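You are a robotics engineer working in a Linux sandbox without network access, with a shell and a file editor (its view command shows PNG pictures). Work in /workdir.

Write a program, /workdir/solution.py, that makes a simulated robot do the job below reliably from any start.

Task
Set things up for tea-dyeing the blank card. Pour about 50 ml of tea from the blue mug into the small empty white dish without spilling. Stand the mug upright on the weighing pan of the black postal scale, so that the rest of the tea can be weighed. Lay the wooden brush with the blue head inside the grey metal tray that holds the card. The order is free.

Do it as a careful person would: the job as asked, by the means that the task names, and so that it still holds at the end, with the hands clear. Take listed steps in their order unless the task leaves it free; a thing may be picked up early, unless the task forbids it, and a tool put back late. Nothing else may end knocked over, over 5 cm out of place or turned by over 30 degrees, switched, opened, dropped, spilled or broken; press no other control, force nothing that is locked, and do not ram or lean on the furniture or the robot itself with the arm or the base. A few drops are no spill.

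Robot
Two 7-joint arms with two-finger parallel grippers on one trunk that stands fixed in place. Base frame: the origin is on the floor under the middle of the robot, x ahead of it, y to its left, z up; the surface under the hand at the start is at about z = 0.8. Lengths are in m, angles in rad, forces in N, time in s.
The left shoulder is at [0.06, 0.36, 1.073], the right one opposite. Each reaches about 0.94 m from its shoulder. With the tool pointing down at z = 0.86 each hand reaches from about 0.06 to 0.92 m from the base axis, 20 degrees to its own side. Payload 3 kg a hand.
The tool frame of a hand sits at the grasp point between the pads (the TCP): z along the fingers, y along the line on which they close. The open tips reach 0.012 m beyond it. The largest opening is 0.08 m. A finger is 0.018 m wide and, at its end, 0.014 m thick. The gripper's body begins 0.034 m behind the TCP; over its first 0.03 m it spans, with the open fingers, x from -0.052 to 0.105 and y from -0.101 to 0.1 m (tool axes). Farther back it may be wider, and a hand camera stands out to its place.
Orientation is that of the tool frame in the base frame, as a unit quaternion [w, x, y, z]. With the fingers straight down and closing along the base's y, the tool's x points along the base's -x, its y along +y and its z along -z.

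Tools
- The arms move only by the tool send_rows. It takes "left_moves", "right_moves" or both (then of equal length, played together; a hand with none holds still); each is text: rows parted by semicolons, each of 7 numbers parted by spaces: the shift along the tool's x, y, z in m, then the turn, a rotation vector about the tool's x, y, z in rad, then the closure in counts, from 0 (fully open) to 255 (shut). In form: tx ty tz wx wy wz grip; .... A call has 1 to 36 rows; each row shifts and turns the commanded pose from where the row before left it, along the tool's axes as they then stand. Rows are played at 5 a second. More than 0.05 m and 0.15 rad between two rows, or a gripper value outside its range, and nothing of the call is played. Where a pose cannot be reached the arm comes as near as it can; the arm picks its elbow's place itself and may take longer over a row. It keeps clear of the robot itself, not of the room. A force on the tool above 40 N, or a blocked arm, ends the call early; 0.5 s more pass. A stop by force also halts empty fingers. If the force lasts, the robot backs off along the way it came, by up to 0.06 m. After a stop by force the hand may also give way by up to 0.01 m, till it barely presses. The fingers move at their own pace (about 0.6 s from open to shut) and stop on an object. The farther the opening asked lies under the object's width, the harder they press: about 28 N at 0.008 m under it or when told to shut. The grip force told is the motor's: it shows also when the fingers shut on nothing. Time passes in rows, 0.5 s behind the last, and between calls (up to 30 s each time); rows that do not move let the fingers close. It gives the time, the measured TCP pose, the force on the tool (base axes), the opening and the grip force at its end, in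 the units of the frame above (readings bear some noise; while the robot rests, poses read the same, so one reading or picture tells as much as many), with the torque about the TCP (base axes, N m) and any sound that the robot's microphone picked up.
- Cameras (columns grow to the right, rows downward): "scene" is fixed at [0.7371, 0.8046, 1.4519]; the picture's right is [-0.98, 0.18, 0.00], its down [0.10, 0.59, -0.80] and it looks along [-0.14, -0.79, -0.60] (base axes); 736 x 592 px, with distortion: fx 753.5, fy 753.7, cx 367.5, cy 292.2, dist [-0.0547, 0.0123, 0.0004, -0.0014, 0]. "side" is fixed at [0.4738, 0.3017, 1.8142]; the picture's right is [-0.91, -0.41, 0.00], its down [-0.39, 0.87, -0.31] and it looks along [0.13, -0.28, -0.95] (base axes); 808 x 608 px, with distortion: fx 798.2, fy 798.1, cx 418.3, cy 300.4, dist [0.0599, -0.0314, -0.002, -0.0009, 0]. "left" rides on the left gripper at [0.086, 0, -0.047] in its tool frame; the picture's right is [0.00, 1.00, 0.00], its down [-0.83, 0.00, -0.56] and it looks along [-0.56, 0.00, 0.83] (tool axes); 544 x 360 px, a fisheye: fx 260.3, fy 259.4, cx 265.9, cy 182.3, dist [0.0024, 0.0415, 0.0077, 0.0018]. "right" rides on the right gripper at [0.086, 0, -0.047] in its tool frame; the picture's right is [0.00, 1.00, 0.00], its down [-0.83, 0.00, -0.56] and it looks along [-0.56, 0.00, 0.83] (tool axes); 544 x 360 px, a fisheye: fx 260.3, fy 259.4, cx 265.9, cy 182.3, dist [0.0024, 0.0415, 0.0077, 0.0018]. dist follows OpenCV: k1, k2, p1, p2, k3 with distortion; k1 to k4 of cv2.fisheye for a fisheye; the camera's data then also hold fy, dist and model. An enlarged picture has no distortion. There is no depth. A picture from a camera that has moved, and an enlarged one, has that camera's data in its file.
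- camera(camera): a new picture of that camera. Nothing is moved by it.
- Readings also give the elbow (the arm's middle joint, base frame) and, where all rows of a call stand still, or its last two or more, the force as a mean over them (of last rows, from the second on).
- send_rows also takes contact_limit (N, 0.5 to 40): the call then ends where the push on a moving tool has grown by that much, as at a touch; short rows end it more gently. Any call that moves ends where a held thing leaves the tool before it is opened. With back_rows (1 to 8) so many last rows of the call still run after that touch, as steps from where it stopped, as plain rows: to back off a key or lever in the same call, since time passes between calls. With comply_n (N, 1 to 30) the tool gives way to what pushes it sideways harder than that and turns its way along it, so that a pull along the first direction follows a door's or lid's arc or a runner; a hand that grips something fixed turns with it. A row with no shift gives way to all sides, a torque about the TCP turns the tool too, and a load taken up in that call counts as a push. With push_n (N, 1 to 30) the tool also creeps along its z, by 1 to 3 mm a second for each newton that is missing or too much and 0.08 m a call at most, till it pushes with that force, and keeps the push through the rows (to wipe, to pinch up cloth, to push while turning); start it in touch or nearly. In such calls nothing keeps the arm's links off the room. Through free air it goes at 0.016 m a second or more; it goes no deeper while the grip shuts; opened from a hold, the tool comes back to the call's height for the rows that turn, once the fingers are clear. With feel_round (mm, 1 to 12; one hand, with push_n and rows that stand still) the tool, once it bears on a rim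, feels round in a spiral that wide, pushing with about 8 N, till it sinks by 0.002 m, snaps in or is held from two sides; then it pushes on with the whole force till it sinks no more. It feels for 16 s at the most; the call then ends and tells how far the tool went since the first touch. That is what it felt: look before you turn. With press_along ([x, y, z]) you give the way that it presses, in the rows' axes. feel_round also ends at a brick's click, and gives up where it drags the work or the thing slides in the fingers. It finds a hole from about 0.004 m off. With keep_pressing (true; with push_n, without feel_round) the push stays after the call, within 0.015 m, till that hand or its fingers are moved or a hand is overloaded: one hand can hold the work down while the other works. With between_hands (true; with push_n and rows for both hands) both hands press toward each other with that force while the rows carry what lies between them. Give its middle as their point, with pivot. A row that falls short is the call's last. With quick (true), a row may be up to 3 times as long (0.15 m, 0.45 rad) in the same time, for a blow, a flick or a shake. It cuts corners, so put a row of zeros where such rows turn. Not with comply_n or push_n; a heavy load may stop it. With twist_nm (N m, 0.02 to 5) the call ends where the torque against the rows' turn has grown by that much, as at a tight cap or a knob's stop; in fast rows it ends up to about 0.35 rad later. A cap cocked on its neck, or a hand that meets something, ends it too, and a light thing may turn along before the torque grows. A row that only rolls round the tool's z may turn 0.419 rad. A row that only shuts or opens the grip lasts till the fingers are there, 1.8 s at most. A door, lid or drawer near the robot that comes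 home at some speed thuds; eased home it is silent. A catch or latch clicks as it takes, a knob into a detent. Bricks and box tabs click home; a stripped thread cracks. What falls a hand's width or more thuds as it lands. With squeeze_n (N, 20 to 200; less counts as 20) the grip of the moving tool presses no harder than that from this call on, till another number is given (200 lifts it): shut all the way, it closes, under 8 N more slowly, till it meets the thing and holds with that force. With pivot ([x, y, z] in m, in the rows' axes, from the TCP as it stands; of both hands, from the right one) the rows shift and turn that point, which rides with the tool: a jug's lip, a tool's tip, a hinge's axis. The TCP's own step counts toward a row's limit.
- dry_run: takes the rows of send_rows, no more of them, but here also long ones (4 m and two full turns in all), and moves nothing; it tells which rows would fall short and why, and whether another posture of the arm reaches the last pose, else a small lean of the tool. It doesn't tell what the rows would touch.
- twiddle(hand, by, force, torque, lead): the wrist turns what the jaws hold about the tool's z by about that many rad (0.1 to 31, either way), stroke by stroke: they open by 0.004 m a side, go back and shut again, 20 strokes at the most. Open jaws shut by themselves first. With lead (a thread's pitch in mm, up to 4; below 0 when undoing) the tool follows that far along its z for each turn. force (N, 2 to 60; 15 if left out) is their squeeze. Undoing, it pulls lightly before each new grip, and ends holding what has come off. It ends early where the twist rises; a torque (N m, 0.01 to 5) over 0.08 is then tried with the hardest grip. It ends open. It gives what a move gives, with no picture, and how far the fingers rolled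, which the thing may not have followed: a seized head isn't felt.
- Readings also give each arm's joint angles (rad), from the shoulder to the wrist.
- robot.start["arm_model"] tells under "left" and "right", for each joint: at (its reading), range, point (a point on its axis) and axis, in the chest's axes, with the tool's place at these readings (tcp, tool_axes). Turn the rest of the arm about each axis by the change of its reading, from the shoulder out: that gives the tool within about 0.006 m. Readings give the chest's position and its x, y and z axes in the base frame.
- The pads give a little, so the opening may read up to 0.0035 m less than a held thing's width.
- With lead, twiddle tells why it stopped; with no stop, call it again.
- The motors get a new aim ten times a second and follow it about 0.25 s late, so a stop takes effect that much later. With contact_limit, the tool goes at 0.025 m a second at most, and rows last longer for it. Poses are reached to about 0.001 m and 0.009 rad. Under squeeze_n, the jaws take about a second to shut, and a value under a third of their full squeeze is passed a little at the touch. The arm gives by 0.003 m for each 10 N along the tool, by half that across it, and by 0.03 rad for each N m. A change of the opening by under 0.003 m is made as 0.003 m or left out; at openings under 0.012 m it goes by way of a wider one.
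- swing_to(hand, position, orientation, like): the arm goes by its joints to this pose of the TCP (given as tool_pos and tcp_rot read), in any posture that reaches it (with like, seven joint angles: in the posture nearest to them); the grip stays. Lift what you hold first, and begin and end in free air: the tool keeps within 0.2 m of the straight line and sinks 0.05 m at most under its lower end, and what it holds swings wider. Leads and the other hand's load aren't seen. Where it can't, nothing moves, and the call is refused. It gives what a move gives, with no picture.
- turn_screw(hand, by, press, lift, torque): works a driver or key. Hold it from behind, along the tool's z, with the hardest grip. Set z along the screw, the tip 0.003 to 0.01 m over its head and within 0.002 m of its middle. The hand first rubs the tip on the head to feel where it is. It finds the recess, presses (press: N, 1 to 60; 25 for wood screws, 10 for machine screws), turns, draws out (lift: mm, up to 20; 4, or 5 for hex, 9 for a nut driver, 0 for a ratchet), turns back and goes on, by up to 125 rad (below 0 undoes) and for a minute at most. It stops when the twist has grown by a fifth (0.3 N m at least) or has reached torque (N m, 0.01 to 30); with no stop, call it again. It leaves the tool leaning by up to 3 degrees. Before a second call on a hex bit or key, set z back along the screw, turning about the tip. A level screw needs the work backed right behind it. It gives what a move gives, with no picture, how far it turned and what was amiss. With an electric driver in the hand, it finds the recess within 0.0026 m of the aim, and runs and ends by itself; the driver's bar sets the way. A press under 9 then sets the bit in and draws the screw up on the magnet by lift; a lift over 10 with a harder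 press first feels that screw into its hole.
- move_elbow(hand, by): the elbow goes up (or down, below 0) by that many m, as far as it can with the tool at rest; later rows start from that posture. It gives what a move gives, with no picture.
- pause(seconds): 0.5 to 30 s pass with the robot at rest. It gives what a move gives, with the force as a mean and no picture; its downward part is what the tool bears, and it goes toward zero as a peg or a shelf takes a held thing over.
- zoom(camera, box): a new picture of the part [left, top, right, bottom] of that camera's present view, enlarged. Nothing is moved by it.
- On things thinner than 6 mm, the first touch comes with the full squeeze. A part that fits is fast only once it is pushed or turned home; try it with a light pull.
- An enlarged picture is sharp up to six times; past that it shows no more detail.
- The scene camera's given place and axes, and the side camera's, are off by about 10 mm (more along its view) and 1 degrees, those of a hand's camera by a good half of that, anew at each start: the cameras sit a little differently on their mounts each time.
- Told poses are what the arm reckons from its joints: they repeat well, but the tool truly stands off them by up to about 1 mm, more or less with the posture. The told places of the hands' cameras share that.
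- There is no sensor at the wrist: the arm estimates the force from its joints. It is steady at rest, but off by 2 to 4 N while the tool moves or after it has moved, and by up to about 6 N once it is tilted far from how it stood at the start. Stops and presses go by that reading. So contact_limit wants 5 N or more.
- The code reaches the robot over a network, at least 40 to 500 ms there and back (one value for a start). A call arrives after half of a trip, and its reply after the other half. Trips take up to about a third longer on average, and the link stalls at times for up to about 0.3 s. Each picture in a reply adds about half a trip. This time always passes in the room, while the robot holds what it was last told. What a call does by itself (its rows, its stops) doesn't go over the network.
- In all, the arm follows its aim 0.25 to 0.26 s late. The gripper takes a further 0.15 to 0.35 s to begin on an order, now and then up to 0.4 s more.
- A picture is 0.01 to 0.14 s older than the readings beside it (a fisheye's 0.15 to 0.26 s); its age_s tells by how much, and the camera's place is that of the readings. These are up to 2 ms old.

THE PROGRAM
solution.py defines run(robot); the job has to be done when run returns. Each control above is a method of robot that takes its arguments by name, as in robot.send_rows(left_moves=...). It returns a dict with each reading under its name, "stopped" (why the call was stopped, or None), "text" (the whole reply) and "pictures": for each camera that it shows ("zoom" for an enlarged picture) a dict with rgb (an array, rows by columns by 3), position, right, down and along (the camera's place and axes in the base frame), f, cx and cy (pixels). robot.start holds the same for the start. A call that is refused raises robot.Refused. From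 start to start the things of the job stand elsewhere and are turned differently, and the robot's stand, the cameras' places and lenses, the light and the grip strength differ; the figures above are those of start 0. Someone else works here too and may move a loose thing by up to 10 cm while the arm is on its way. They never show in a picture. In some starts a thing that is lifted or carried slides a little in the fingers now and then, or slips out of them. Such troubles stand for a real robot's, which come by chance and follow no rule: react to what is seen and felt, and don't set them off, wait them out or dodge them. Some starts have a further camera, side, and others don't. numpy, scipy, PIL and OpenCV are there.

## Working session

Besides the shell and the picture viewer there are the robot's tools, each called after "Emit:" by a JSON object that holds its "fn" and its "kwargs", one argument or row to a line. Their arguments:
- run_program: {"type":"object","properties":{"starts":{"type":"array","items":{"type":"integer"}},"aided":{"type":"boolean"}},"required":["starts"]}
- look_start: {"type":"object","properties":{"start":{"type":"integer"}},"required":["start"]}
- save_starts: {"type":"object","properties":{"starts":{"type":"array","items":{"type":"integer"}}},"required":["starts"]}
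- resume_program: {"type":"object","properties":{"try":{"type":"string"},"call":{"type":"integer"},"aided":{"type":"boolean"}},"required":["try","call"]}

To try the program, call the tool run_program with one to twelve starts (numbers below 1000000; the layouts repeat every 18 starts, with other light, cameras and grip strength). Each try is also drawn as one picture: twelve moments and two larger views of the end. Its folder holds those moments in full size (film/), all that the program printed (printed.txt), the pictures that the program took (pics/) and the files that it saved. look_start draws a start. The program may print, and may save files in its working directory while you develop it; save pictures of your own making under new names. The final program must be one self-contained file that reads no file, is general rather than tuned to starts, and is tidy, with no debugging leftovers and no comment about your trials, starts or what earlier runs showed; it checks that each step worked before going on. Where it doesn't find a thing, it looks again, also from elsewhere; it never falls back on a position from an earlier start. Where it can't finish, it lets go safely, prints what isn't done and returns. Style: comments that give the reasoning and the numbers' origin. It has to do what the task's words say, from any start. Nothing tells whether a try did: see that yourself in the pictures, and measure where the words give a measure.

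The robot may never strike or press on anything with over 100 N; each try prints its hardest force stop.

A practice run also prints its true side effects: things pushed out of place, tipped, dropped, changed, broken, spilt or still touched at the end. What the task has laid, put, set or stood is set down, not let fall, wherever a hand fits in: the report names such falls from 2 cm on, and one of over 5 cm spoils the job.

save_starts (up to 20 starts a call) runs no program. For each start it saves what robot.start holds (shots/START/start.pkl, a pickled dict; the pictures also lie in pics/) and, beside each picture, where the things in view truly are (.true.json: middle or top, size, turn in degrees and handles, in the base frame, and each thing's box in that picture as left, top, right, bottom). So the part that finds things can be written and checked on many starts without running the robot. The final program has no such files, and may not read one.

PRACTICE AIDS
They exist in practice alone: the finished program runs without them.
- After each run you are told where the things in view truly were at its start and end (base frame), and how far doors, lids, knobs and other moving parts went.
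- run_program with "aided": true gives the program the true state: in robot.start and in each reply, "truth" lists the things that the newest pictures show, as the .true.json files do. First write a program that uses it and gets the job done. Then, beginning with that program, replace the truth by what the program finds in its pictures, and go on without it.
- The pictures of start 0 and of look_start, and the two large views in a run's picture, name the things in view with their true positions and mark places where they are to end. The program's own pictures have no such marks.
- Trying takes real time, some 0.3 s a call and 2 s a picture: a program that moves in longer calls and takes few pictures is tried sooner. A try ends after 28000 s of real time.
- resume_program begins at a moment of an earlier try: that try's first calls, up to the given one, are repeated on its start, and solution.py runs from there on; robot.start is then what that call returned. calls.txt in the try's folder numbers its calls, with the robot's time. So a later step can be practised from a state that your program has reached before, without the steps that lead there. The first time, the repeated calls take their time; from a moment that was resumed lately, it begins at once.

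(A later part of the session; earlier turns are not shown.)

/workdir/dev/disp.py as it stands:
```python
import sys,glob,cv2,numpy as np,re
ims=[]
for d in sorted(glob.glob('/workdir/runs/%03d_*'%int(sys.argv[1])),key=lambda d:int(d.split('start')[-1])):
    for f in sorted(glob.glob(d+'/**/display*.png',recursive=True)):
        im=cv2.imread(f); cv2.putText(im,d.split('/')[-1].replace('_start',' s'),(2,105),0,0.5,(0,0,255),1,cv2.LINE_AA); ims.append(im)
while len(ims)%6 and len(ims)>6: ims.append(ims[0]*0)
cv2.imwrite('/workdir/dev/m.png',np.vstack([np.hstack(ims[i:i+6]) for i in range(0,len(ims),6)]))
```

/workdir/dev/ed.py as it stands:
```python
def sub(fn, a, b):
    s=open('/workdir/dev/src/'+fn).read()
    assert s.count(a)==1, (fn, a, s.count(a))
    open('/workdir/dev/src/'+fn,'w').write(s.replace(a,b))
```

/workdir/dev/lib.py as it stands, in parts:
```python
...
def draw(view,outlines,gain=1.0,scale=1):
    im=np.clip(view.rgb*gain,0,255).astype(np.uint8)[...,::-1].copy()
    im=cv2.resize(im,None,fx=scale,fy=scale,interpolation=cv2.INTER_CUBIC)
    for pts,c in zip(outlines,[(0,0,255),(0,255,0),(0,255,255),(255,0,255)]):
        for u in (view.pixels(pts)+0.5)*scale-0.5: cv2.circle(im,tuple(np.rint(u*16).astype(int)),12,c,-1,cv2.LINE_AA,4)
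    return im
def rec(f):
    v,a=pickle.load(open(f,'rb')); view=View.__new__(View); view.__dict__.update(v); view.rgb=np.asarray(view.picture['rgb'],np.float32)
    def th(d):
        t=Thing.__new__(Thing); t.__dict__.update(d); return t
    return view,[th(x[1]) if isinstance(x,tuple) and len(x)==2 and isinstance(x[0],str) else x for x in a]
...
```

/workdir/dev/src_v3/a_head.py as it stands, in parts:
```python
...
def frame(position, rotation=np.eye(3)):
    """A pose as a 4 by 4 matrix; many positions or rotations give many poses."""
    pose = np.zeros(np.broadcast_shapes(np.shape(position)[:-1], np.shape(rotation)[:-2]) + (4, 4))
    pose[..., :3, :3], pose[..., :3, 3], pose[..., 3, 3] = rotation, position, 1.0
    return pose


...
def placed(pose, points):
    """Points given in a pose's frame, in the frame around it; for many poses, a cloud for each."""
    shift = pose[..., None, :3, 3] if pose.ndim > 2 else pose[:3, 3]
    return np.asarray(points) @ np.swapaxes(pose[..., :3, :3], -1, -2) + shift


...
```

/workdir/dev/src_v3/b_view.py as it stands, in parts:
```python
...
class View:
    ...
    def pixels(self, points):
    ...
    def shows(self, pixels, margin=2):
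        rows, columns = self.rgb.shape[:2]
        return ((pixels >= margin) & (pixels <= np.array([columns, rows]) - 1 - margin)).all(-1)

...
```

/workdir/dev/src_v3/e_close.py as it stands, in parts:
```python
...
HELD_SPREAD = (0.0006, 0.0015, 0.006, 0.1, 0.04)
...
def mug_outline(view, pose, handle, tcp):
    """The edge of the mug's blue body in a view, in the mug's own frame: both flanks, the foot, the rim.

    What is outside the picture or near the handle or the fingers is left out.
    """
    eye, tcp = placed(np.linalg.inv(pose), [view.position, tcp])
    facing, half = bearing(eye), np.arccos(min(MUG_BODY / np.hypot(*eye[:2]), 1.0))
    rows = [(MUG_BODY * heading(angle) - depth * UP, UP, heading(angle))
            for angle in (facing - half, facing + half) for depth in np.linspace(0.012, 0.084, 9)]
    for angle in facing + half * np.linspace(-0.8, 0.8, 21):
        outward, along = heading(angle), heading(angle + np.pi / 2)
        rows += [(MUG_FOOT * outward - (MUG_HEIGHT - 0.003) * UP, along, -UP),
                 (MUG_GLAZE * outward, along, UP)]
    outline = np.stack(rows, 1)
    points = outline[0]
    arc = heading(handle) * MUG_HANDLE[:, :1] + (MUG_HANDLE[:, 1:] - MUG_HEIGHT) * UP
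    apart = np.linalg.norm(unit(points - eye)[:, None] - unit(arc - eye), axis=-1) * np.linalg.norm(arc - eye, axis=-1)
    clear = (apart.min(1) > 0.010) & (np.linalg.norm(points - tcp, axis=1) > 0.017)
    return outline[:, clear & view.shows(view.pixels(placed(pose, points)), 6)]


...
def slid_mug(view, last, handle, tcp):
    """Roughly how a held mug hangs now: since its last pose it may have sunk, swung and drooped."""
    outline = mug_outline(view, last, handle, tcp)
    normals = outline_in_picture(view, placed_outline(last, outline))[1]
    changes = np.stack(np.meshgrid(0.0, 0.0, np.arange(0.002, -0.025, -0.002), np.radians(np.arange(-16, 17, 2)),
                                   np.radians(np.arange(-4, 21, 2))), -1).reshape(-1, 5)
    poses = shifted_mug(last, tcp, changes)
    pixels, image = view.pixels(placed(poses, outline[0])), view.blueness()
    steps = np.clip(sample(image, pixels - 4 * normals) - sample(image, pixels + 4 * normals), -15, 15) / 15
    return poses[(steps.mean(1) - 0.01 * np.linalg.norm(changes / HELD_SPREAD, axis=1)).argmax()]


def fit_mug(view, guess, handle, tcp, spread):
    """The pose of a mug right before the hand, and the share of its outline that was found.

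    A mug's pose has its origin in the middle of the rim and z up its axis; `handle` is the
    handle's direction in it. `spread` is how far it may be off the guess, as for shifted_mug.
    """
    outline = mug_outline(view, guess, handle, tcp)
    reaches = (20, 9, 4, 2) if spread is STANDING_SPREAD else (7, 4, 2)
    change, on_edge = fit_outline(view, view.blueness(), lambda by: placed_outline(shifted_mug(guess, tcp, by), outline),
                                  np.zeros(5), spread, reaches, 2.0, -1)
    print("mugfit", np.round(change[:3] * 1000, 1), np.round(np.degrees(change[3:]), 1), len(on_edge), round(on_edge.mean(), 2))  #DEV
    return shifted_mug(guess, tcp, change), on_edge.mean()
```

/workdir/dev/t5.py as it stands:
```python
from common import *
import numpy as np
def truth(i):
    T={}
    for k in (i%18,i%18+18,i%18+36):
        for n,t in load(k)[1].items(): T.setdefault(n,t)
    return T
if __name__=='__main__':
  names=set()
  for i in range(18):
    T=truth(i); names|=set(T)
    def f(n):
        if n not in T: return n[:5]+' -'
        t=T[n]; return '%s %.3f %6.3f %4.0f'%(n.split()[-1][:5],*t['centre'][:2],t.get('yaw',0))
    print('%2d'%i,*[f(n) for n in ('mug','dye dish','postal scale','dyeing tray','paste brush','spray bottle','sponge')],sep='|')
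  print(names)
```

Emit:
{"fn": "run_program", "kwargs": {
  "starts": [4,9,1,6,10,12,14,17]
}}

```text
start 4: the program ran to its end; ended at 191 s after 118 calls; force stops 0; side effects: none; picture: runs/032_start4/film.png
truly, at the start (base frame, m): mug middle [0.81, -0.167, 0.847], turned 153.0 degrees; dye dish middle [0.53, 0.045, 0.815], turned -90.0 degrees; postal scale pan top [0.578, 0.185, 0.818], turned -90.0 degrees; paste brush middle [0.71, -0.215, 0.806], turned -90.0 degrees; dyeing tray top [0.56, -0.135, 0.802], turned -90.0 degrees; spray bottle trigger middle [0.78, -0.354, 0.98], turned to -0.0 degrees (shut 0.0, open 20.0); postal scale middle [0.56, 0.185, 0.809], turned -90.0 degrees; sponge middle [0.54, -0.35, 0.816]; postal scale tare button middle [0.474, 0.13, 0.819], slid to -0.0 (shut 0.0, open 0.002); spray bottle middle [0.78, -0.385, 0.912], turned -90.0 degrees; wax pellet middle [0.579, 0.401, 0.805], turned -39.0 degrees; wax pellet middle [0.601, 0.404, 0.805], turned 29.0 degrees; dyeing tray middle [0.56, -0.135, 0.807], turned -90.0 degrees; blank dyeing card middle [0.56, -0.135, 0.802], turned -87.0 degrees; wax pellet middle [0.619, 0.406, 0.805], turned 97.0 degrees; paste tin middle [0.79, 0.265, 0.811], turned -90.0 degrees
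truly, at the end (base frame, m): mug middle [0.568, 0.165, 0.865], turned -113.0 degrees; dye dish middle [0.53, 0.045, 0.815], turned -90.0 degrees; postal scale pan top [0.578, 0.185, 0.818], turned -90.0 degrees; paste brush middle [0.71, -0.215, 0.806], turned -90.0 degrees; dyeing tray top [0.56, -0.135, 0.802], turned -90.0 degrees; bee seal die middle [0.5, 0.51, 0.844], turned -90.0 degrees; sponge middle [0.54, -0.35, 0.816]; wax pellet middle [0.581, 0.423, 0.805], turned -56.0 degrees; wax pellet middle [0.583, 0.442, 0.805], turned -73.0 degrees; wax pellet middle [0.584, 0.457, 0.805], turned -90.0 degrees; wax pellet middle [0.579, 0.401, 0.805], turned -39.0 degrees; stone tile middle [0.51, 0.62, 0.804], turned -90.0 degrees; wax pellet middle [0.597, 0.454, 0.805], turned -22.0 degrees; wax pellet middle [0.597, 0.439, 0.805], turned -5.0 degrees; wax pellet middle [0.599, 0.424, 0.805], turned 12.0 degrees; wax pellet tray middle [0.6, 0.43, 0.806], turned -90.0 degrees
truly, parts that move: spray bottle trigger turns from 0 (shut) to 20 (open) degrees: -0 at the start, -0 to -0 on the way, -0 at the end; postal scale tare button slides from 0 (shut) to 2 (open) mm: -0 at the start, -0 to -0 on the way, -0 at the end; right supply cupboard door turns from 0 (shut) to 108 (open) degrees: 0 at the start, 0 to 0 on the way, 0 at the end

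start 9: the program ran to its end; ended at 104 s after 80 calls; force stops 0; side effects: none; picture: runs/032_start9/film.png
truly, at the start (base frame, m): mug middle [0.799, 0.152, 0.847], turned 73.0 degrees; dye dish middle [0.58, 0.144, 0.815], turned -90.0 degrees; postal scale pan top [0.628, 0.284, 0.818], turned -90.0 degrees; paste brush middle [0.769, -0.072, 0.806], turned 78.0 degrees; dyeing tray top [0.621, -0.175, 0.802], turned 88.0 degrees; spray bottle trigger middle [0.83, -0.255, 0.98], turned to -0.0 degrees (shut 0.0, open 20.0); dyeing tray middle [0.621, -0.175, 0.807], turned 88.0 degrees; blank dyeing card middle [0.621, -0.175, 0.802], turned 91.0 degrees; postal scale tare button middle [0.524, 0.229, 0.819], slid to -0.0 (shut 0.0, open 0.002); spray bottle middle [0.83, -0.286, 0.912], turned -90.0 degrees; postal scale middle [0.61, 0.284, 0.809], turned -90.0 degrees; sponge middle [0.59, -0.35, 0.816]; bee seal die middle [0.55, 0.51, 0.844], turned -90.0 degrees; wax pellet middle [0.629, 0.401, 0.805], turned -39.0 degrees; wax pellet middle [0.651, 0.404, 0.805], turned 29.0 degrees; wax pellet middle [0.631, 0.423, 0.805], turned -56.0 degrees
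truly, at the end (base frame, m): mug middle [0.644, 0.284, 0.865], turned 6.0 degrees; dye dish middle [0.58, 0.144, 0.815], turned -90.0 degrees; postal scale pan top [0.628, 0.284, 0.818], turned -90.0 degrees; paste brush middle [0.769, -0.072, 0.806], turned 78.0 degrees; dyeing tray top [0.621, -0.175, 0.802], turned 88.0 degrees; bee seal die middle [0.55, 0.51, 0.844], turned -90.0 degrees; sponge middle [0.59, -0.35, 0.816]; postal scale tare button middle [0.524, 0.229, 0.819], slid to -0.0 (shut 0.0, open 0.002); stone tile middle [0.56, 0.62, 0.804], turned -90.0 degrees; wax pellet middle [0.631, 0.423, 0.805], turned -56.0 degrees; wax pellet middle [0.629, 0.401, 0.805], turned -39.0 degrees; wax pellet middle [0.647, 0.454, 0.805], turned -22.0 degrees; wax pellet middle [0.647, 0.439, 0.805], turned -5.0 degrees; wax pellet middle [0.649, 0.424, 0.805], turned 12.0 degrees; wax pellet tray middle [0.65, 0.43, 0.806], turned -90.0 degrees; wax pellet middle [0.651, 0.404, 0.805], turned 29.0 degrees
truly, parts that move: spray bottle trigger turns from 0 (shut) to 20 (open) degrees: -0 at the start, -0 to -0 on the way, -0 at the end; postal scale tare button slides from 0 (shut) to 2 (open) mm: -0 at the start, -0 to -0 on the way, -0 at the end; right supply cupboard door turns from 0 (shut) to 108 (open) degrees: 0 at the start, 0 to 0 on the way, 0 at the end

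start 1: the program ran to its end; ended at 129 s after 96 calls; force stops 0; side effects: none; picture: runs/032_start1/film.png
truly, at the start (base frame, m): mug middle [0.811, 0.073, 0.847], turned 141.0 degrees; dye dish middle [0.547, 0.121, 0.815], turned -163.0 degrees; postal scale pan top [0.578, 0.276, 0.818], turned -90.0 degrees; paste brush middle [0.77, -0.126, 0.806], turned -97.0 degrees; dyeing tray top [0.569, -0.109, 0.802], turned -97.0 degrees; spray bottle trigger middle [0.78, -0.264, 0.98], turned to -0.0 degrees (shut 0.0, open 20.0); postal scale tare button middle [0.474, 0.221, 0.819], slid to -0.0 (shut 0.0, open 0.002); sponge middle [0.54, -0.35, 0.816]; dyeing tray middle [0.569, -0.109, 0.807], turned -97.0 degrees; blank dyeing card middle [0.569, -0.109, 0.802], turned -94.0 degrees; postal scale middle [0.56, 0.276, 0.809], turned -90.0 degrees; spray bottle middle [0.78, -0.295, 0.912], turned -90.0 degrees; wax pellet middle [0.579, 0.401, 0.805], turned -39.0 degrees; wax pellet middle [0.601, 0.404, 0.805], turned 29.0 degrees; wax pellet middle [0.581, 0.423, 0.805], turned -56.0 degrees; wax pellet middle [0.619, 0.406, 0.805], turned 97.0 degrees
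truly, at the end (base frame, m): mug middle [0.564, 0.284, 0.865], turned 145.0 degrees; dye dish middle [0.547, 0.121, 0.815], turned -163.0 degrees; postal scale pan top [0.578, 0.276, 0.818], turned -90.0 degrees; paste brush middle [0.77, -0.126, 0.806], turned -97.0 degrees; dyeing tray top [0.569, -0.109, 0.802], turned -97.0 degrees; bee seal die middle [0.5, 0.51, 0.844], turned -90.0 degrees; sponge middle [0.54, -0.35, 0.816]; wax pellet middle [0.581, 0.423, 0.805], turned -56.0 degrees; wax pellet middle [0.579, 0.401, 0.805], turned -39.0 degrees; stone tile middle [0.51, 0.62, 0.804], turned -90.0 degrees; wax pellet middle [0.597, 0.454, 0.805], turned -22.0 degrees; wax pellet middle [0.597, 0.439, 0.805], turned -5.0 degrees; wax pellet middle [0.599, 0.424, 0.805], turned 12.0 degrees; wax pellet tray middle [0.6, 0.43, 0.806], turned -90.0 degrees; wax pellet middle [0.601, 0.404, 0.805], turned 29.0 degrees; postal scale tare button middle [0.474, 0.221, 0.819], slid to -0.0 (shut 0.0, open 0.002)
truly, parts that move: spray bottle trigger turns from 0 (shut) to 20 (open) degrees: -0 at the start, -0 to -0 on the way, -0 at the end; postal scale tare button slides from 0 (shut) to 2 (open) mm: -0 at the start, -0 to -0 on the way, -0 at the end; right supply cupboard door turns from 0 (shut) to 108 (open) degrees: 0 at the start, 0 to 0 on the way, 0 at the end

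start 6: the program ran to its end; ended at 136 s after 87 calls; force stops 0; side effects: none; picture: runs/032_start6/film.png
truly, at the start (base frame, m): mug middle [0.813, -0.008, 0.847], turned -162.0 degrees; dye dish middle [0.53, 0.018, 0.815], turned -90.0 degrees; postal scale pan top [0.578, 0.158, 0.818], turned -90.0 degrees; paste brush middle [0.764, -0.216, 0.806], turned -57.0 degrees; dyeing tray top [0.56, -0.162, 0.802], turned -90.0 degrees; postal scale middle [0.56, 0.158, 0.809], turned -90.0 degrees; sponge middle [0.54, -0.35, 0.816]; postal scale tare button middle [0.474, 0.103, 0.819], slid to -0.0 (shut 0.0, open 0.002); dyeing tray middle [0.56, -0.162, 0.807], turned -90.0 degrees; blank dyeing card middle [0.56, -0.162, 0.802], turned -87.0 degrees; wax pellet middle [0.579, 0.401, 0.805], turned -39.0 degrees; wax pellet middle [0.601, 0.404, 0.805], turned 29.0 degrees; wax pellet middle [0.619, 0.406, 0.805], turned 97.0 degrees; wax pellet middle [0.581, 0.423, 0.805], turned -56.0 degrees; wax pellet middle [0.599, 0.424, 0.805], turned 12.0 degrees; wax pellet middle [0.621, 0.422, 0.805], turned 80.0 degrees
truly, at the end (base frame, m): mug middle [0.575, 0.141, 0.865], turned -100.0 degrees; dye dish middle [0.53, 0.018, 0.815], turned -90.0 degrees; postal scale pan top [0.577, 0.159, 0.818], turned -90.0 degrees; paste brush middle [0.764, -0.216, 0.806], turned -57.0 degrees; dyeing tray top [0.56, -0.162, 0.802], turned -90.0 degrees; bee seal die middle [0.5, 0.51, 0.844], turned -90.0 degrees; sponge middle [0.54, -0.35, 0.816]; wax pellet middle [0.581, 0.423, 0.805], turned -56.0 degrees; wax pellet middle [0.584, 0.457, 0.805], turned -90.0 degrees; stone tile middle [0.51, 0.62, 0.804], turned -90.0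 degrees; wax pellet middle [0.597, 0.439, 0.805], turned -5.0 degrees; wax pellet middle [0.599, 0.424, 0.805], turned 12.0 degrees; wax pellet tray middle [0.6, 0.43, 0.806], turned -90.0 degrees; wax pellet middle [0.601, 0.404, 0.805], turned 29.0 degrees; dyeing tray middle [0.56, -0.162, 0.807], turned -90.0 degrees; blank dyeing card middle [0.56, -0.162, 0.802], turned -87.0 degrees
truly, parts that move: postal scale tare button slides from 0 (shut) to 2 (open) mm: -0 at the start, -0 to -0 on the way, -0 at the end; spray bottle trigger turns from 0 (shut) to 20 (open) degrees: -0 at the start, -0 to -0 on the way, -0 at the end; right supply cupboard door turns from 0 (shut) to 108 (open) degrees: 0 at the start, 0 to 0 on the way, 0 at the end

start 10: the program ran to its end; ended at 175 s after 86 calls; force stops 0; side effects: none; picture: runs/032_start10/film.png
truly, at the start (base frame, m): mug middle [0.707, 0.192, 0.847], turned 79.0 degrees; dye dish middle [0.48, 0.121, 0.815], turned -90.0 degrees; postal scale pan top [0.528, 0.261, 0.818], turned -90.0 degrees; paste brush middle [0.715, -0.083, 0.806], turned 108.0 degrees; dyeing tray top [0.529, -0.166, 0.802], turned -94.0 degrees; spray bottle trigger middle [0.73, -0.278, 0.98], turned to -0.0 degrees (shut 0.0, open 20.0); postal scale middle [0.51, 0.261, 0.809], turned -90.0 degrees; postal scale tare button middle [0.424, 0.206, 0.819], slid to -0.0 (shut 0.0, open 0.002); spray bottle middle [0.73, -0.309, 0.912], turned -90.0 degrees; wax pellet middle [0.529, 0.401, 0.805], turned -39.0 degrees; dyeing tray middle [0.529, -0.166, 0.807], turned -94.0 degrees; blank dyeing card middle [0.529, -0.166, 0.802], turned -91.0 degrees; wax pellet middle [0.551, 0.404,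 0.805], turned 29.0 degrees; wax pellet middle [0.531, 0.423, 0.805], turned -56.0 degrees; wax pellet middle [0.569, 0.406, 0.805], turned 97.0 degrees; wax pellet middle [0.549, 0.424, 0.805], turned 12.0 degrees
truly, at the end (base frame, m): mug middle [0.707, 0.192, 0.847], turned 79.0 degrees; dye dish middle [0.48, 0.121, 0.815], turned -90.0 degrees; postal scale pan top [0.528, 0.261, 0.818], turned -90.0 degrees; paste brush middle [0.522, -0.175, 0.808], turned -119.0 degrees; dyeing tray top [0.529, -0.166, 0.802], turned -94.0 degrees; bee seal die middle [0.45, 0.51, 0.844], turned -90.0 degrees; sponge middle [0.49, -0.35, 0.816]; wax pellet middle [0.533, 0.442, 0.805], turned -73.0 degrees; wax pellet middle [0.531, 0.423, 0.805], turned -56.0 degrees; wax pellet middle [0.534, 0.457, 0.805], turned -90.0 degrees; wax pellet middle [0.529, 0.401, 0.805], turned -39.0 degrees; wax pellet middle [0.547, 0.454, 0.805], turned -22.0 degrees; wax pellet middle [0.547, 0.439, 0.805], turned -5.0 degrees; wax pellet middle [0.549, 0.424, 0.805], turned 12.0 degrees; wax pellet tray middle [0.55, 0.43, 0.806], turned -90.0 degrees; wax pellet middle [0.551, 0.404, 0.805], turned 29.0 degrees
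truly, parts that move: spray bottle trigger turns from 0 (shut) to 20 (open) degrees: -0 at the start, -0 to -0 on the way, -0 at the end; postal scale tare button slides from 0 (shut) to 2 (open) mm: -0 at the start, -0 to -0 on the way, -0 at the end; right supply cupboard door turns from 0 (shut) to 108 (open) degrees: 0 at the start, 0 to 0 on the way, 0 at the end

start 12: the program ran to its end; ended at 98 s after 71 calls; force stops 0; side effects: none; picture: runs/032_start12/film.png
truly, at the start (base frame, m): mug middle [0.725, 0.124, 0.847], turned -92.0 degrees; dye dish middle [0.53, 0.116, 0.815], turned -90.0 degrees; postal scale pan top [0.578, 0.256, 0.818], turned -90.0 degrees; paste brush middle [0.746, -0.088, 0.806], turned -94.0 degrees; dyeing tray top [0.566, -0.136, 0.802], turned 72.0 degrees; spray bottle trigger middle [0.78, -0.284, 0.98], turned to -0.0 degrees (shut 0.0, open 20.0); spray bottle middle [0.78, -0.315, 0.912], turned -90.0 degrees; postal scale middle [0.56, 0.256, 0.809], turned -90.0 degrees; wax pellet middle [0.619, 0.406, 0.805], turned 97.0 degrees; wax pellet middle [0.601, 0.404, 0.805], turned 29.0 degrees; wax pellet middle [0.579, 0.401, 0.805], turned -39.0 degrees; wax pellet middle [0.621, 0.422, 0.805], turned 80.0 degrees; wax pellet middle [0.599, 0.424, 0.805], turned 12.0 degrees; wax pellet middle [0.581, 0.423, 0.805], turned -56.0 degrees; wax pellet middle [0.622, 0.436, 0.805], turned 63.0 degrees; wax pellet tray middle [0.6, 0.43, 0.806], turned -90.0 degrees
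truly, at the end (base frame, m): mug middle [0.557, 0.249, 0.865], turned -160.0 degrees; dye dish middle [0.53, 0.116, 0.815], turned -90.0 degrees; postal scale pan top [0.578, 0.256, 0.818], turned -90.0 degrees; paste brush middle [0.746, -0.088, 0.806], turned -94.0 degrees; dyeing tray top [0.566, -0.136, 0.802], turned 72.0 degrees; bee seal die middle [0.5, 0.51, 0.844], turned -90.0 degrees; sponge middle [0.54, -0.35, 0.816]; wax pellet middle [0.581, 0.423, 0.805], turned -56.0 degrees; wax pellet middle [0.583, 0.442, 0.805], turned -73.0 degrees; wax pellet middle [0.584, 0.457, 0.805], turned -90.0 degrees; wax pellet middle [0.579, 0.401, 0.805], turned -39.0 degrees; stone tile middle [0.51, 0.62, 0.804], turned -90.0 degrees; wax pellet middle [0.597, 0.454, 0.805], turned -22.0 degrees; wax pellet middle [0.597, 0.439, 0.805], turned -5.0 degrees; wax pellet middle [0.599, 0.424, 0.805], turned 12.0 degrees; wax pellet tray middle [0.6, 0.43, 0.806], turned -90.0 degrees
truly, parts that move: spray bottle trigger turns from 0 (shut) to 20 (open) degrees: -0 at the start, -0 to -0 on the way, -0 at the end; postal scale tare button slides from 0 (shut) to 2 (open) mm: -0 at the start, -0 to -0 on the way, -0 at the end; right supply cupboard door turns from 0 (shut) to 108 (open) degrees: 0 at the start, 0 to 0 on the way, 0 at the end

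start 14: the program ran to its end; ended at 123 s after 100 calls; force stops 0; side effects: spilled 14 ml or g; something was spilt; picture: runs/032_start14/film.png
truly, at the start (base frame, m): mug middle [0.803, 0.103, 0.847], turned 110.0 degrees; dye dish middle [0.53, 0.031, 0.815], turned -90.0 degrees; postal scale pan top [0.578, 0.171, 0.818], turned -90.0 degrees; paste brush middle [0.745, -0.084, 0.806], turned 111.0 degrees; dyeing tray top [0.56, -0.149, 0.802], turned -90.0 degrees; spray bottle trigger middle [0.78, -0.368, 0.98], turned to -0.0 degrees (shut 0.0, open 20.0); dyeing tray middle [0.56, -0.149, 0.807], turned -90.0 degrees; blank dyeing card middle [0.56, -0.149, 0.802], turned -87.0 degrees; sponge middle [0.54, -0.35, 0.816]; postal scale middle [0.56, 0.171, 0.809], turned -90.0 degrees; postal scale tare button middle [0.474, 0.116, 0.819], slid to -0.0 (shut 0.0, open 0.002); spray bottle middle [0.78, -0.399, 0.912], turned -90.0 degrees; wax pellet middle [0.601, 0.404, 0.805], turned 29.0 degrees; wax pellet middle [0.619, 0.406, 0.805], turned 97.0 degrees; wax pellet middle [0.581, 0.423, 0.805], turned -56.0 degrees; paste tin middle [0.79, 0.251, 0.811], turned -90.0 degrees
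truly, at the end (base frame, m): mug middle [0.563, 0.182, 0.865], turned 134.0 degrees; dye dish middle [0.53, 0.031, 0.815], turned -90.0 degrees; postal scale pan top [0.578, 0.171, 0.818], turned -90.0 degrees; paste brush middle [0.745, -0.084, 0.806], turned 111.0 degrees; dyeing tray top [0.56, -0.149, 0.802], turned -90.0 degrees; bee seal die middle [0.5, 0.51, 0.844], turned -90.0 degrees; sponge middle [0.54, -0.35, 0.816]; stone tile middle [0.51, 0.62, 0.804], turned -90.0 degrees; wax pellet tray middle [0.6, 0.43, 0.806], turned -90.0 degrees; dyeing tray middle [0.56, -0.149, 0.807], turned -90.0 degrees; blank dyeing card middle [0.56, -0.149, 0.802], turned -87.0 degrees; wax pellet middle [0.619, 0.406, 0.805], turned 97.0 degrees; wax warmer switch middle [0.639, 0.56, 0.822], turned to 8.0 degrees (shut 8.0, open -8.0); spray bottle trigger middle [0.78, -0.368, 0.98], turned to -0.0 degrees (shut 0.0, open 20.0); melting spoon middle [0.7, 0.618, 0.852], turned -90.0 degrees
truly, parts that move: spray bottle trigger turns from 0 (shut) to 20 (open) degrees: -0 at the start, -0 to -0 on the way, -0 at the end; postal scale tare button slides from 0 (shut) to 2 (open) mm: -0 at the start, -0 to -0 on the way, -0 at the end; right supply cupboard door turns from 0 (shut) to 108 (open) degrees: 0 at the start, 0 to 0 on the way, 0 at the end; wax warmer switch turns from 8 (shut) to -8 (open) degrees: 8 at the start, 8 to 8 on the way, 8 at the end

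start 17: the program ran to its end; ended at 209 s after 241 calls; force stops 0; side effects: spilled 17 ml or g; something was spilt; picture: runs/032_start17/film.png
truly, at the start (base frame, m): mug middle [0.805, -0.059, 0.847], turned 88.0 degrees; dye dish middle [0.53, 0.03, 0.815], turned -90.0 degrees; postal scale pan top [0.578, 0.17, 0.818], turned -90.0 degrees; paste brush middle [0.767, -0.207, 0.806], turned -27.0 degrees; dyeing tray top [0.56, -0.15, 0.802], turned -90.0 degrees; spray bottle trigger middle [0.78, -0.37, 0.98], turned to -0.0 degrees (shut 0.0, open 20.0); sponge middle [0.54, -0.35, 0.816]; dyeing tray middle [0.56, -0.15, 0.807], turned -90.0 degrees; blank dyeing card middle [0.56, -0.15, 0.802], turned -87.0 degrees; postal scale tare button middle [0.474, 0.115, 0.819], slid to -0.0 (shut 0.0, open 0.002); spray bottle middle [0.78, -0.4, 0.912], turned -90.0 degrees; postal scale middle [0.56, 0.17, 0.809], turned -90.0 degrees; wax pellet middle [0.579, 0.401, 0.805], turned -39.0 degrees
truly, at the end (base frame, m): mug middle [0.578, 0.186, 0.865], turned 80.0 degrees; dye dish middle [0.53, 0.03, 0.815], turned -90.0 degrees; postal scale pan top [0.578, 0.17, 0.818], turned -90.0 degrees; paste brush middle [0.767, -0.207, 0.806], turned -27.0 degrees; dyeing tray top [0.56, -0.15, 0.802], turned -90.0 degrees; bee seal die middle [0.5, 0.51, 0.844], turned -90.0 degrees; sponge middle [0.54, -0.35, 0.816]; wax pellet middle [0.581, 0.423, 0.805], turned -56.0 degrees; wax pellet middle [0.583, 0.442, 0.805], turned -73.0 degrees; wax pellet middle [0.584, 0.457, 0.805], turned -90.0 degrees; wax pellet middle [0.579, 0.401, 0.805], turned -39.0 degrees; stone tile middle [0.51, 0.62, 0.804], turned -90.0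 degrees; wax pellet middle [0.597, 0.454, 0.805], turned -22.0 degrees; wax pellet middle [0.597, 0.439, 0.805], turned -5.0 degrees; wax pellet middle [0.599, 0.424, 0.805], turned 12.0 degrees; wax pellet tray middle [0.6, 0.43, 0.806], turned -90.0 degrees
truly, parts that move: spray bottle trigger turns from 0 (shut) to 20 (open) degrees: -0 at the start, -0 to -0 on the way, -0 at the end; postal scale tare button slides from 0 (shut) to 2 (open) mm: -0 at the start, -0 to -0 on the way, -0 at the end; right supply cupboard door turns from 0 (shut) to 108 (open) degrees: 0 at the start, 0 to 0 on the way, 0 at the end
```

```bash
cd /workdir/dev && python3 sm.py 32 && python3 disp.py 32
```

```text
1 d.66/1.0 S d.57/1.0 d.83/0.87 am v180.1/0.0 Pl z-17 .. d.0/0.21 d.1/1.0 d.01/0.36 d.3/0.25 d.01/0.82 d.02/0.15 .. x d.74/1.0 ad am v180.1/0.0 Pl z-16 .. d.41/0.22 d.7/1.0 POUR .. t0.87 x am v130.2/49.9 as S-d
4 d.68/1.0 S d.74/1.0 d.79/1.0 am v177.3/0.0 Pr . x am v177.3/0.0 Pr z-16 .... x am v178.3/0.0 Pr z-16 .. z-15 t0.88 x am v179.2/0.0 Pr z-16 . d.42/0.22 d.83/0.67 POUR . t0.83 x am v126.5/52.6 as S-d
6 d.68/1.0 S d.82/1.0 d.81/0.83 am v182.0/0.0 Pr z-15 ... d.78/0.42 POUR .. t0.14 .. x as am v130.2/51.7 Pr z-16 .. t0.86 x am v131.2/51.7 as S-d
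9 d.71/1.0 S d.69/1.0 d.82/1.0 am v180.1/0.0 Pl z-16 .. t0.89 x am v181.0/0.0 Pl z-16 .. d.73/0.62 POUR .. t0.85 x am v129.3/51.7 as S-d
10 S-d ab w24:0.0 DETOUR ab ab SLIDE x ab w24:1.0 b24:1.0 x Gr(1.14)229 ... t0.35 ... x DETOUR at ab w24:1.0 b24:1.0 x Gr(0.98)227 .... t0.82 x at laid0.0112 S-d
12 d.63/1.0 S d.58/1.0 d.8/0.63 am v181.0/0.0 am v180.1/0.0 Pl z-15 ... d.72/0.69 POUR .. t0.87 x am v129.3/50.8 as S-d
14 d.66/1.0 S d.76/1.0 d.79/1.0 am v180.1/0.0 Pl z-17 ... d.45/0.28 d.68/1.0 POUR .. t0.87 x am v128.4/51.7 Pl z-16 .. d.48/0.12 d.78/1.0 POUR .. t0.86 x am v74.8/53.6 as S-d
17 d.7/1.0 S d.76/1.0 d.72/1.0 am v179.2/0.0 Pr z-15 ... d.67/0.68 POUR . t0.79 x am v124.7/54.5 Pr z-14 . d.68/0.77 POUR . t0.8 x am v68.4/56.3 as S-d am am am am am am am am am am am am am am am am am am am am am am am am am am am am am am am am am am am am S-d
```

View /workdir/dev/m.png

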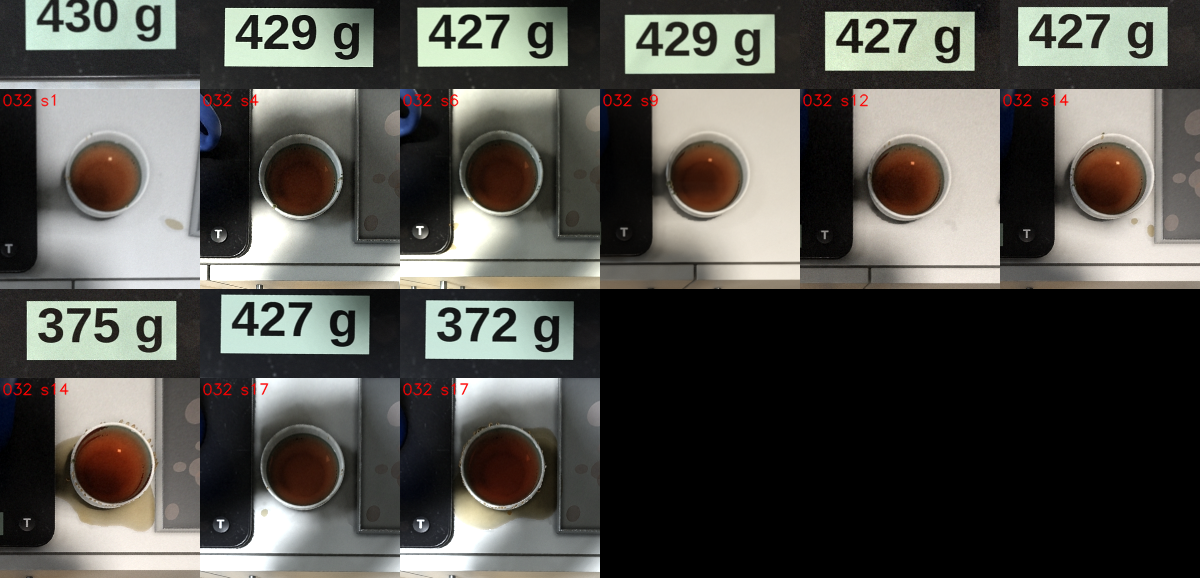

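```bash
cd /workdir/dev && sed -n '/volume 68/,$p' ../runs/032_start17/log.txt | cut -c1-170 | head -24; tail -3 ../runs/032_start17/log.txt | cut -c1-170; cat ../runs/032_start17/printed.txt; grep -B4 "volume 68" ../runs/032_start17/log.txt;  grep -B4 "volume 74" ../runs/032_start14/log.txt; sed -n 1,40p ../runs/032_start4/log.txt | cut -c1-170
```

```text
volume 68.4 poured 56.3
again scale (array([0.558, 0.168, 0.818]), 0, 0.64)
wall 0.878 scale (0.548 -0.354 179) tray (0.558 -0.152 -90) dish None mug (0.579 0.172 76) brush (0.763 -0.207 -27) ['purple(0.772 -0.402 0)', 'green(0.537 -0.349 0)', 'r
again mug (array([0.5752, 0.1698, 0.895 ]), 80, 1.0)
rim [0.5747 0.1687 0.9126] 0.98
again mug (array([0.5792, 0.1668, 0.895 ]), 80, 0.95)
rim [0.5743 0.1682 0.9128] 0.92
again mug (array([0.5763, 0.1703, 0.895 ]), 40, 1.0)
rim [0.5749 0.1694 0.9122] 0.98
again mug (array([0.5767, 0.1691, 0.895 ]), 80, 1.0)
rim [0.575  0.1686 0.9124] 0.99
again mug (array([0.5809, 0.1675, 0.895 ]), 80, 0.92)
rim [0.5744 0.1683 0.9133] 0.98
again mug (array([0.5761, 0.1689, 0.895 ]), 44, 1.0)
rim [0.5752 0.1692 0.9125] 0.99
again mug (array([0.5771, 0.1675, 0.895 ]), 80, 1.0)
rim [0.5746 0.1688 0.9126] 1.0
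again mug (array([0.5767, 0.1684, 0.895 ]), 76, 0.93)
rim [0.5742 0.1681 0.9126] 0.98
again mug (array([0.5758, 0.1692, 0.895 ]), 40, 1.0)
rim [0.5753 0.169  0.9124] 0.99
again mug (array([0.5779, 0.1677, 0.895 ]), 80, 1.0)
rim [0.5747 0.169  0.9121] 0.98
again mug (array([0.5765, 0.1679, 0.895 ]), 76, 0.95)
again mug (array([0.5789, 0.1703, 0.895 ]), 40, 1.0)
rim [0.5751 0.1693 0.912 ] 0.98
wall 0.878 scale (0.554 0.168 -1) tray (0.558 -0.152 -90) dish None mug (0.576 0.167 84) brush (0.762 -0.207 -27) ['purple(0.771 -0.401 0)', 'green(0.537 -0.349 0)', 'red
set [0.574  0.1696 0.9126] [0.3, -0.3, -1.4] 0.0059
again mug (array([0.5737, 0.1664, 0.913 ]), 80, 0.99)
rim [0.5749 0.1686 0.9125] 0.98
level 0.07 0.046
volume 68.4 poured 56.3
set [0.5758 0.1692 0.9133] [1.1, -0.4, -1.5] 0.0046
again mug (array([0.5743, 0.1722, 0.913 ]), 136, 0.83)
rim [0.5773 0.1695 0.9126] 0.85
level 0.0683 0.051
volume 74.8 poured 53.6
TEST 4 carry
dish [0.529 0.045 0.83 ] 0.68 0.51 1.0
wall 0.880 scale (0.558 0.182 0) tray (0.558 -0.140 -90) dish (0.529 0.045 0) mug (0.826 -0.178 156) brush (0.708 -0.216 -90) ['purple(0.774 -0.393 0)', 'green(0.537 -0.3
dish [0.528 0.017 0.83 ] 0.74 0.45 1.0
dish [0.529 0.038 0.83 ] 0.79 0.58 1.0
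pinch right 0.77 [ 0.817 -0.215  0.879] [ 0.33 -0.09 -0.94] False
again mug (array([ 0.8279, -0.1727,  0.895 ]), 156, 0.82)
rim [ 0.828  -0.1749  0.8943] 0.68
level 0.0405 0.061
volume 177.3 poured 0.0
pinch right 0.49 [ 0.818 -0.212  0.879] [ 0.33 -0.09 -0.94] False
mugfit [-0.9  0.9  2.3] [0.5 0.1] 50 0.82
mugfit [-0.6 -0.1 -0.6] [-0.   0.1] 29 0.86
pinched 0.0064
mugfit [-0.8  1.6  2.5] [-2.   0.5] 49 0.37
leg 37.8 0.0 [ 0.818 -0.212  0.892] 0.0062
stopped right 40.9 stopped in row 11 (right hand): the force on the tool changed by as much as was asked; the commanded pose now lies on the row's line, as far along as  
set [ 0.8288 -0.1748  0.896 ] [0.9, -0.7, -3.6] 0.0062
again mug (array([ 0.83  , -0.1745,  0.895 ]), 152, 0.84)
rim [ 0.8298 -0.1776  0.8945] 0.7
level 0.0405 0.064
volume 177.3 poured 0.0
pinch right 0.52 [ 0.82  -0.214  0.879] [ 0.38 -0.1  -0.92] False
mugfit [-0.5  0.8  2.1] [0.5 0.1] 52 0.83
mugfit [ 0.  -0.4 -0.5] [-0.1  0.1] 30 0.83
pinched 0.0062
mugfit [-0.3 -2.5  1.9] [4.  0.8] 36 0.67
  held 61.1 [-38.4   2.3 -16.2] [-3.1  0.1] 0.0062
leg 65.0 0.123 [ 0.767 -0.126  0.899] 0.0062
mugfit [-0.4 -0.2 -1.2] [0.4 0.5] 30 0.8
  held 65.0 [-38.1   2.6 -17. ] [-0.2  0.5] 0.0062
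leg 68.5 0.123 [ 0.712 -0.036  0.891] 0.0062
mugfit [ 0.1 -0.3 -2.3] [-0.   0.1] 30 0.83
  held 68.5 [-38.1   2.9 -16.6] [-0.  -0.2] 0.0062
leg 72.0 0.123 [0.658 0.058 0.91 ] 0.0062
mugfit [-0.7  3.7  2.1] [-3.5  0. ] 48 0.4
leg 74.8 0.063 [ 0.678 -0.001  0.898] 0.0062
stopped right 79.1 stopped in row 17 (right hand): the force on the tool changed by as much as was asked; the commanded pose now lies on the row's line, as far along as  
set [0.6603 0.0319 0.8952] [0.2, 1.2, -2.7] 0.0062
again mug (array([0.6596, 0.0319, 0.895 ]), -168, 0.84)
```

```bash
cd /workdir/dev && cat > t14.py <<'EOF'
from lib import *
fs=sorted(glob.glob('/workdir/runs/032_start4/rec*fit_mug.pkl'))
ims=[]
for f in fs:
    v,a=rec(f)
    if a[3]!=HELD_SPREAD: continue
    pose,found=fit_mug(v,a[0],a[1],a[2],HELD_SPREAD)
    P(f[-20:],round(found,2),np.round(placed(np.linalg.inv(a[0]),a[2])*1000,1),np.round(np.degrees(a[0][2,:2]),1),round(np.degrees(a[1])))
    o=mug_outline(v,a[0],a[1],a[2])
    if len(ims)<5: ims.append(draw(v,[placed(a[0],o[0]),placed(pose,o[0])],gain=1.5))
cv2.imwrite('m.png',np.vstack([np.hstack([ims[0],ims[1]]),np.hstack([ims[3],ims[4]])]))
EOF
python3 t14.py; rm -f log.txt
```

```text
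t4/rec08_fit_mug.pkl 0.37 [-38.7  -0.2 -10. ] [-2.5 -3.9] 81
t4/rec13_fit_mug.pkl 0.67 [-38.7  -0.2 -14.3] [-2.3 -3.9] 77
t4/rec14_fit_mug.pkl 0.8 [-38.4   2.3 -18.2] [0.3 0.1] 77
t4/rec15_fit_mug.pkl 0.83 [-38.1   2.6 -19. ] [ 0.1 -0.1] 77
t4/rec16_fit_mug.pkl 0.4 [-38.1   2.9  -8.6] [ 1.8 -2.1] 77
t4/rec21_fit_mug.pkl 0.87 [-38.1  -0.2 -16. ] [-0.7  2. ] 102
t4/rec22_fit_mug.pkl 0.81 [-37.4   1.2 -16. ] [ 0.5 -0.4] 102
t4/rec23_fit_mug.pkl 0.91 [-36.8   0.9 -16.6] [-0.1  0.2] 102
t4/rec29_fit_mug.pkl 0.84 [-37.6   0.4 -17.7] [-2.5  0. ] -70
t4/rec30_fit_mug.pkl 0.83 [-37.6  -2.3 -15.6] [ 0.2 -0. ] -70
t4/rec33_fit_mug.pkl 0.93 [-37.6  -2.7 -15.7] [-38.6   0.2] -70
t4/rec34_fit_mug.pkl 0.83 [-37.3  -2.3 -15.6] [-0.1  0.1] -70
t4/rec35_fit_mug.pkl 0.85 [-37.6  -2.3 -16.3] [0.  0.1] -70
```

View /workdir/dev/m.png

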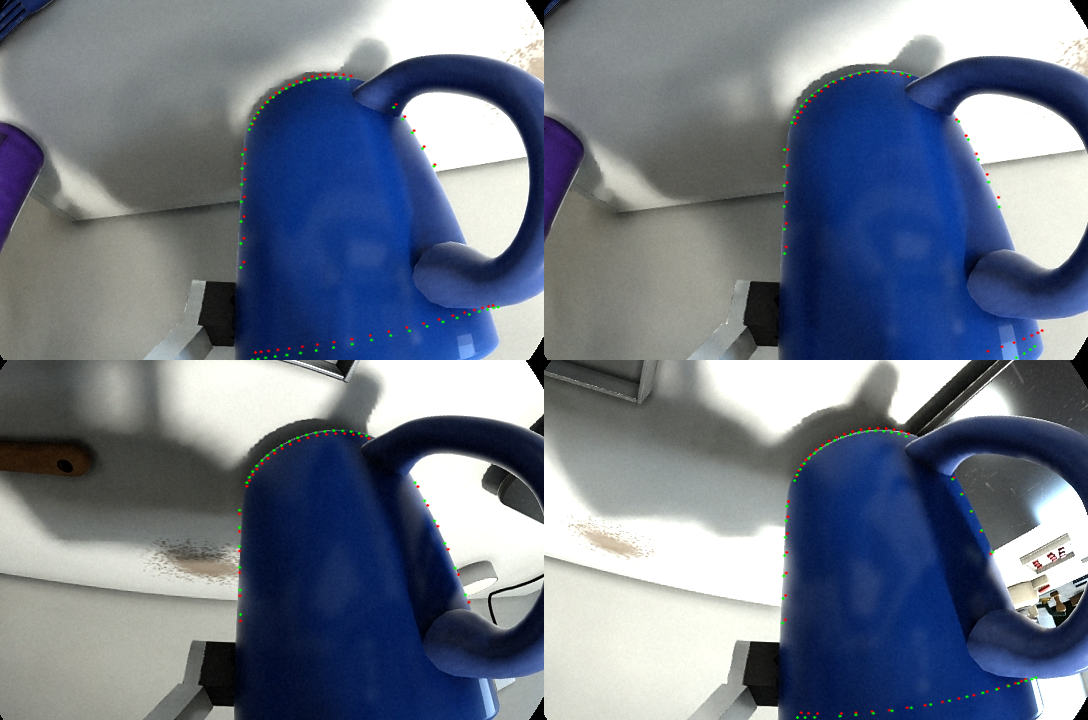

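```bash
cd /workdir/dev && cp src/e_close.py /tmp/e_old.py && python3 - <<'EOF'
from ed import sub
f='e_close.py'
sub(f,'''    What is outside the picture or near the handle or the fingers is left out.
''','''    What is near the handle or the fingers is left out.
''')
sub(f,'''    clear = (apart.min(1) > 0.010) & (np.linalg.norm(points - tcp, axis=1) > 0.017)
    return outline[:, clear & view.shows(view.pixels(placed(pose, points)), 6)]
''','''    return outline[:, (apart.min(1) > 0.010) & (np.linalg.norm(points - tcp, axis=1) > 0.017)]
''')
sub(f,'''    return poses[(steps.mean(1) - 0.01 * np.linalg.norm(changes / HELD_SPREAD, axis=1)).argmax()]
''','''    # The rim may be outside the picture; where it would be inside and no edge shows, that counts against.
    fit = ((steps - 0.5) * view.shows(pixels, 6)).mean(1)
    return poses[(fit - 0.01 * np.linalg.norm(changes / HELD_SPREAD, axis=1)).argmax()]
''')
sub(f,'''    outline = mug_outline(view, guess, handle, tcp)
''','''    outline = mug_outline(view, guess, handle, tcp)
    outline = outline[:, view.shows(view.pixels(placed(guess, outline[0])), 6)]
''')
EOF
cat > t15.py <<'EOF'
from lib import *
from multiprocessing import Pool
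OLD=dict(globals()); exec(open('/tmp/e_old.py').read(),OLD)
print=lambda *a,**k: None
OLD['print']=print
def one(d):
    out=[]
    prev={}
    for f in sorted(glob.glob(d+'/**/rec*fit_mug.pkl',recursive=True),key=lambda f:int(re.findall(r'rec(\d+)',f)[0])):
        v,a=rec(f); cam=frame(v.position,v.axes)
        if a[3]!=HELD_SPREAD:
            prev={k:np.linalg.inv(cam)@a[0] for k in 'on'}; continue
        r=[]
        for k,G in (('o',OLD),('n',globals())):
            if k not in prev: return out
            g=G['slid_mug'](v,cam@prev[k],a[1],a[2]); p,found=G['fit_mug'](v,g,a[1],a[2],G['HELD_SPREAD'])
            if found>=0.5: prev[k]=np.linalg.inv(cam)@p
            r.append((found,placed(np.linalg.inv(p),a[2])[2]*1000,*np.degrees(p[2,:2])))
        out.append((f[14:],*r))
    return out
with Pool(8) as p: R=sum(p.map(one,sorted(glob.glob('/workdir/runs/02[4-9]_*')+glob.glob('/workdir/runs/03*'))),[])
O=np.array([r[1] for r in R]); N=np.array([r[2] for r in R])
P(len(R),'found<.5',(O[:,0]<.5).sum(),(N[:,0]<.5).sum(),'found<.65',(O[:,0]<.65).sum(),(N[:,0]<.65).sum())
for r in R:
    if abs(r[1][1]-r[2][1])>1.5 or min(r[1][0],r[2][0])<0.6: P(r[0],np.round(r[1],2),np.round(r[2],2))
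EOF
python3 t15.py; rm -f log.txt
```

```text
506 found<.5 0 0 found<.65 4 2
031_start5416/rec09_fit_mug.pkl [  0.59 -16.12  -1.67  -0.45] [  0.59 -16.12  -1.67  -0.45]
032_start4/rec08_fit_mug.pkl [  0.6  -12.48  -1.15  -2.97] [  0.77 -15.43  -2.8   -0.34]
```

```bash
cd /workdir/dev && cat > t16.py <<'EOF'
import glob,re,numpy as np,t5
n=0
for d in sorted(glob.glob('/workdir/runs/02[4-9]_*')+glob.glob('/workdir/runs/03*')):
    s=int(d.split('start')[-1]); T=t5.truth(s)
    try: L=open(d+'/log.txt').read().splitlines()
    except: continue
    for l in L:
        if l.startswith('wall'):
            n+=1
            for k,t in (('scale','postal scale'),('tray','dyeing tray')):
                m=re.search(k+r' \((\S+) (\S+) (\S+)\)',l)
                if not m: print(d[14:],k,'None'); continue
                e=np.hypot(*(np.array([float(m[1]),float(m[2])])-T[t]['centre'][:2]))
                if e>0.012 or (k=='scale' and abs(float(m[3]))>5): print(d[14:],k,m[0],round(e,3))
print(n)
EOF
python3 t16.py; ls ../runs/032_start17/pics | sed -n '28,50p' | tr '\n' ' '; cat t6.py | head -30
```

```text
026_start3606 scale scale (0.562 0.156 -180) 0.003
027_start3611 tray tray (0.618 -0.146 9) 0.031
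032_start17 scale scale (0.548 -0.354 179) 0.524
115
025_right.png 028_right.json 028_right.png 031_right.json 031_right.png 033_right.json 033_right.png 034_zoom.json 034_zoom.png 037_right.json 037_right.png 041_right.json 041_right.png 045_right.json 045_right.png 053_right.json 053_right.png 054_zoom.json 054_zoom.png 058_right.json 058_right.png 059_zoom.json 059_zoom.png from lib import *
import builtins,time; P=builtins.print
from t5 import truth
def views(R):
    V={}
    for h in ('left','right'):
        fs=sorted(glob.glob(R+'/pics/*%s.png'%h))[:2]
        ps=[pic(f) for f in fs]; ms=[measure_mount(p) for p in ps]; m=max(ms,key=lambda x:x[1])[0]
        V[h]=[View(p,(),m,0.08) for p in ps]
    return [V['left'][1],V['right'][1],V['left'][0],V['right'][0]]
def allviews():
    C=pickle.load(open('views.pkl','rb')) if os.path.exists('views.pkl') else {}
    for R in sorted(glob.glob('/workdir/runs/0*')):
        n=int(R.split('/')[-1][:3]); st=int(R.split('start')[1])
        if n<14 or 16<=n<=22 or n in SKIP: continue
        if R not in C: C[R]=[{k:x for k,x in v.__dict__.items() if k!='rgb'} for v in views(R)]
    pickle.dump(C,open('views.pkl','wb'))
    for R,ds in C.items():
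        vs=[]
        for d in ds:
            v=View.__new__(View); v.__dict__.update(d); v.rgb=np.asarray(v.picture['rgb'],np.float32); vs.append(v)
        yield int(R.split('start')[1]),vs
SKIP=[]
if __name__=='__main__':
  for st,vs in allviews():
    T=truth(st); S=Survey(vs); wall=find_wall(S); on=(S.cells[...,0]<wall+0.004)&(S.cells[...,0]>wall-0.45)
    sc=find_scale(S,on); tr=find_tray(S,on,sc); mug=find_mug(S,on,sc)
    ds=find_dishes(S,on,[sc,tr,mug])
    out=[st,'wall %.3f'%wall]+[(np.round((d.place-T['dye dish']['centre'])[:2]*1000),round(float(d.score),2)) for d in ds]
    score=S.match(S.edges(0.022),circle_outline(np.zeros(3),0.035)); al=on&S.off([sc,tr,mug,ds[0]],0.01)
```

```bash
cd /workdir/dev && ls ../runs/032_start17/pics | grep left.png | tr '\n' ' '; python3 - <<'EOF'
import glob,cv2,numpy as np
L=sorted(glob.glob('/workdir/runs/032_start17/pics/*left.png'))
R=sorted(glob.glob('/workdir/runs/032_start17/pics/*right.png'))
n=int(L[2].split('/')[-1][:3]); r=[f for f in R if int(f.split('/')[-1][:3])>n][0]
print(L[2],r)
cv2.imwrite('m.png',np.hstack([cv2.imread(L[2]),cv2.imread(r)])[::-1,::-1])
EOF
```

```text
000_left.png 003_left.png 106_left.png 265_left.png /workdir/runs/032_start17/pics/106_left.png /workdir/runs/032_start17/pics/107_right.png
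```

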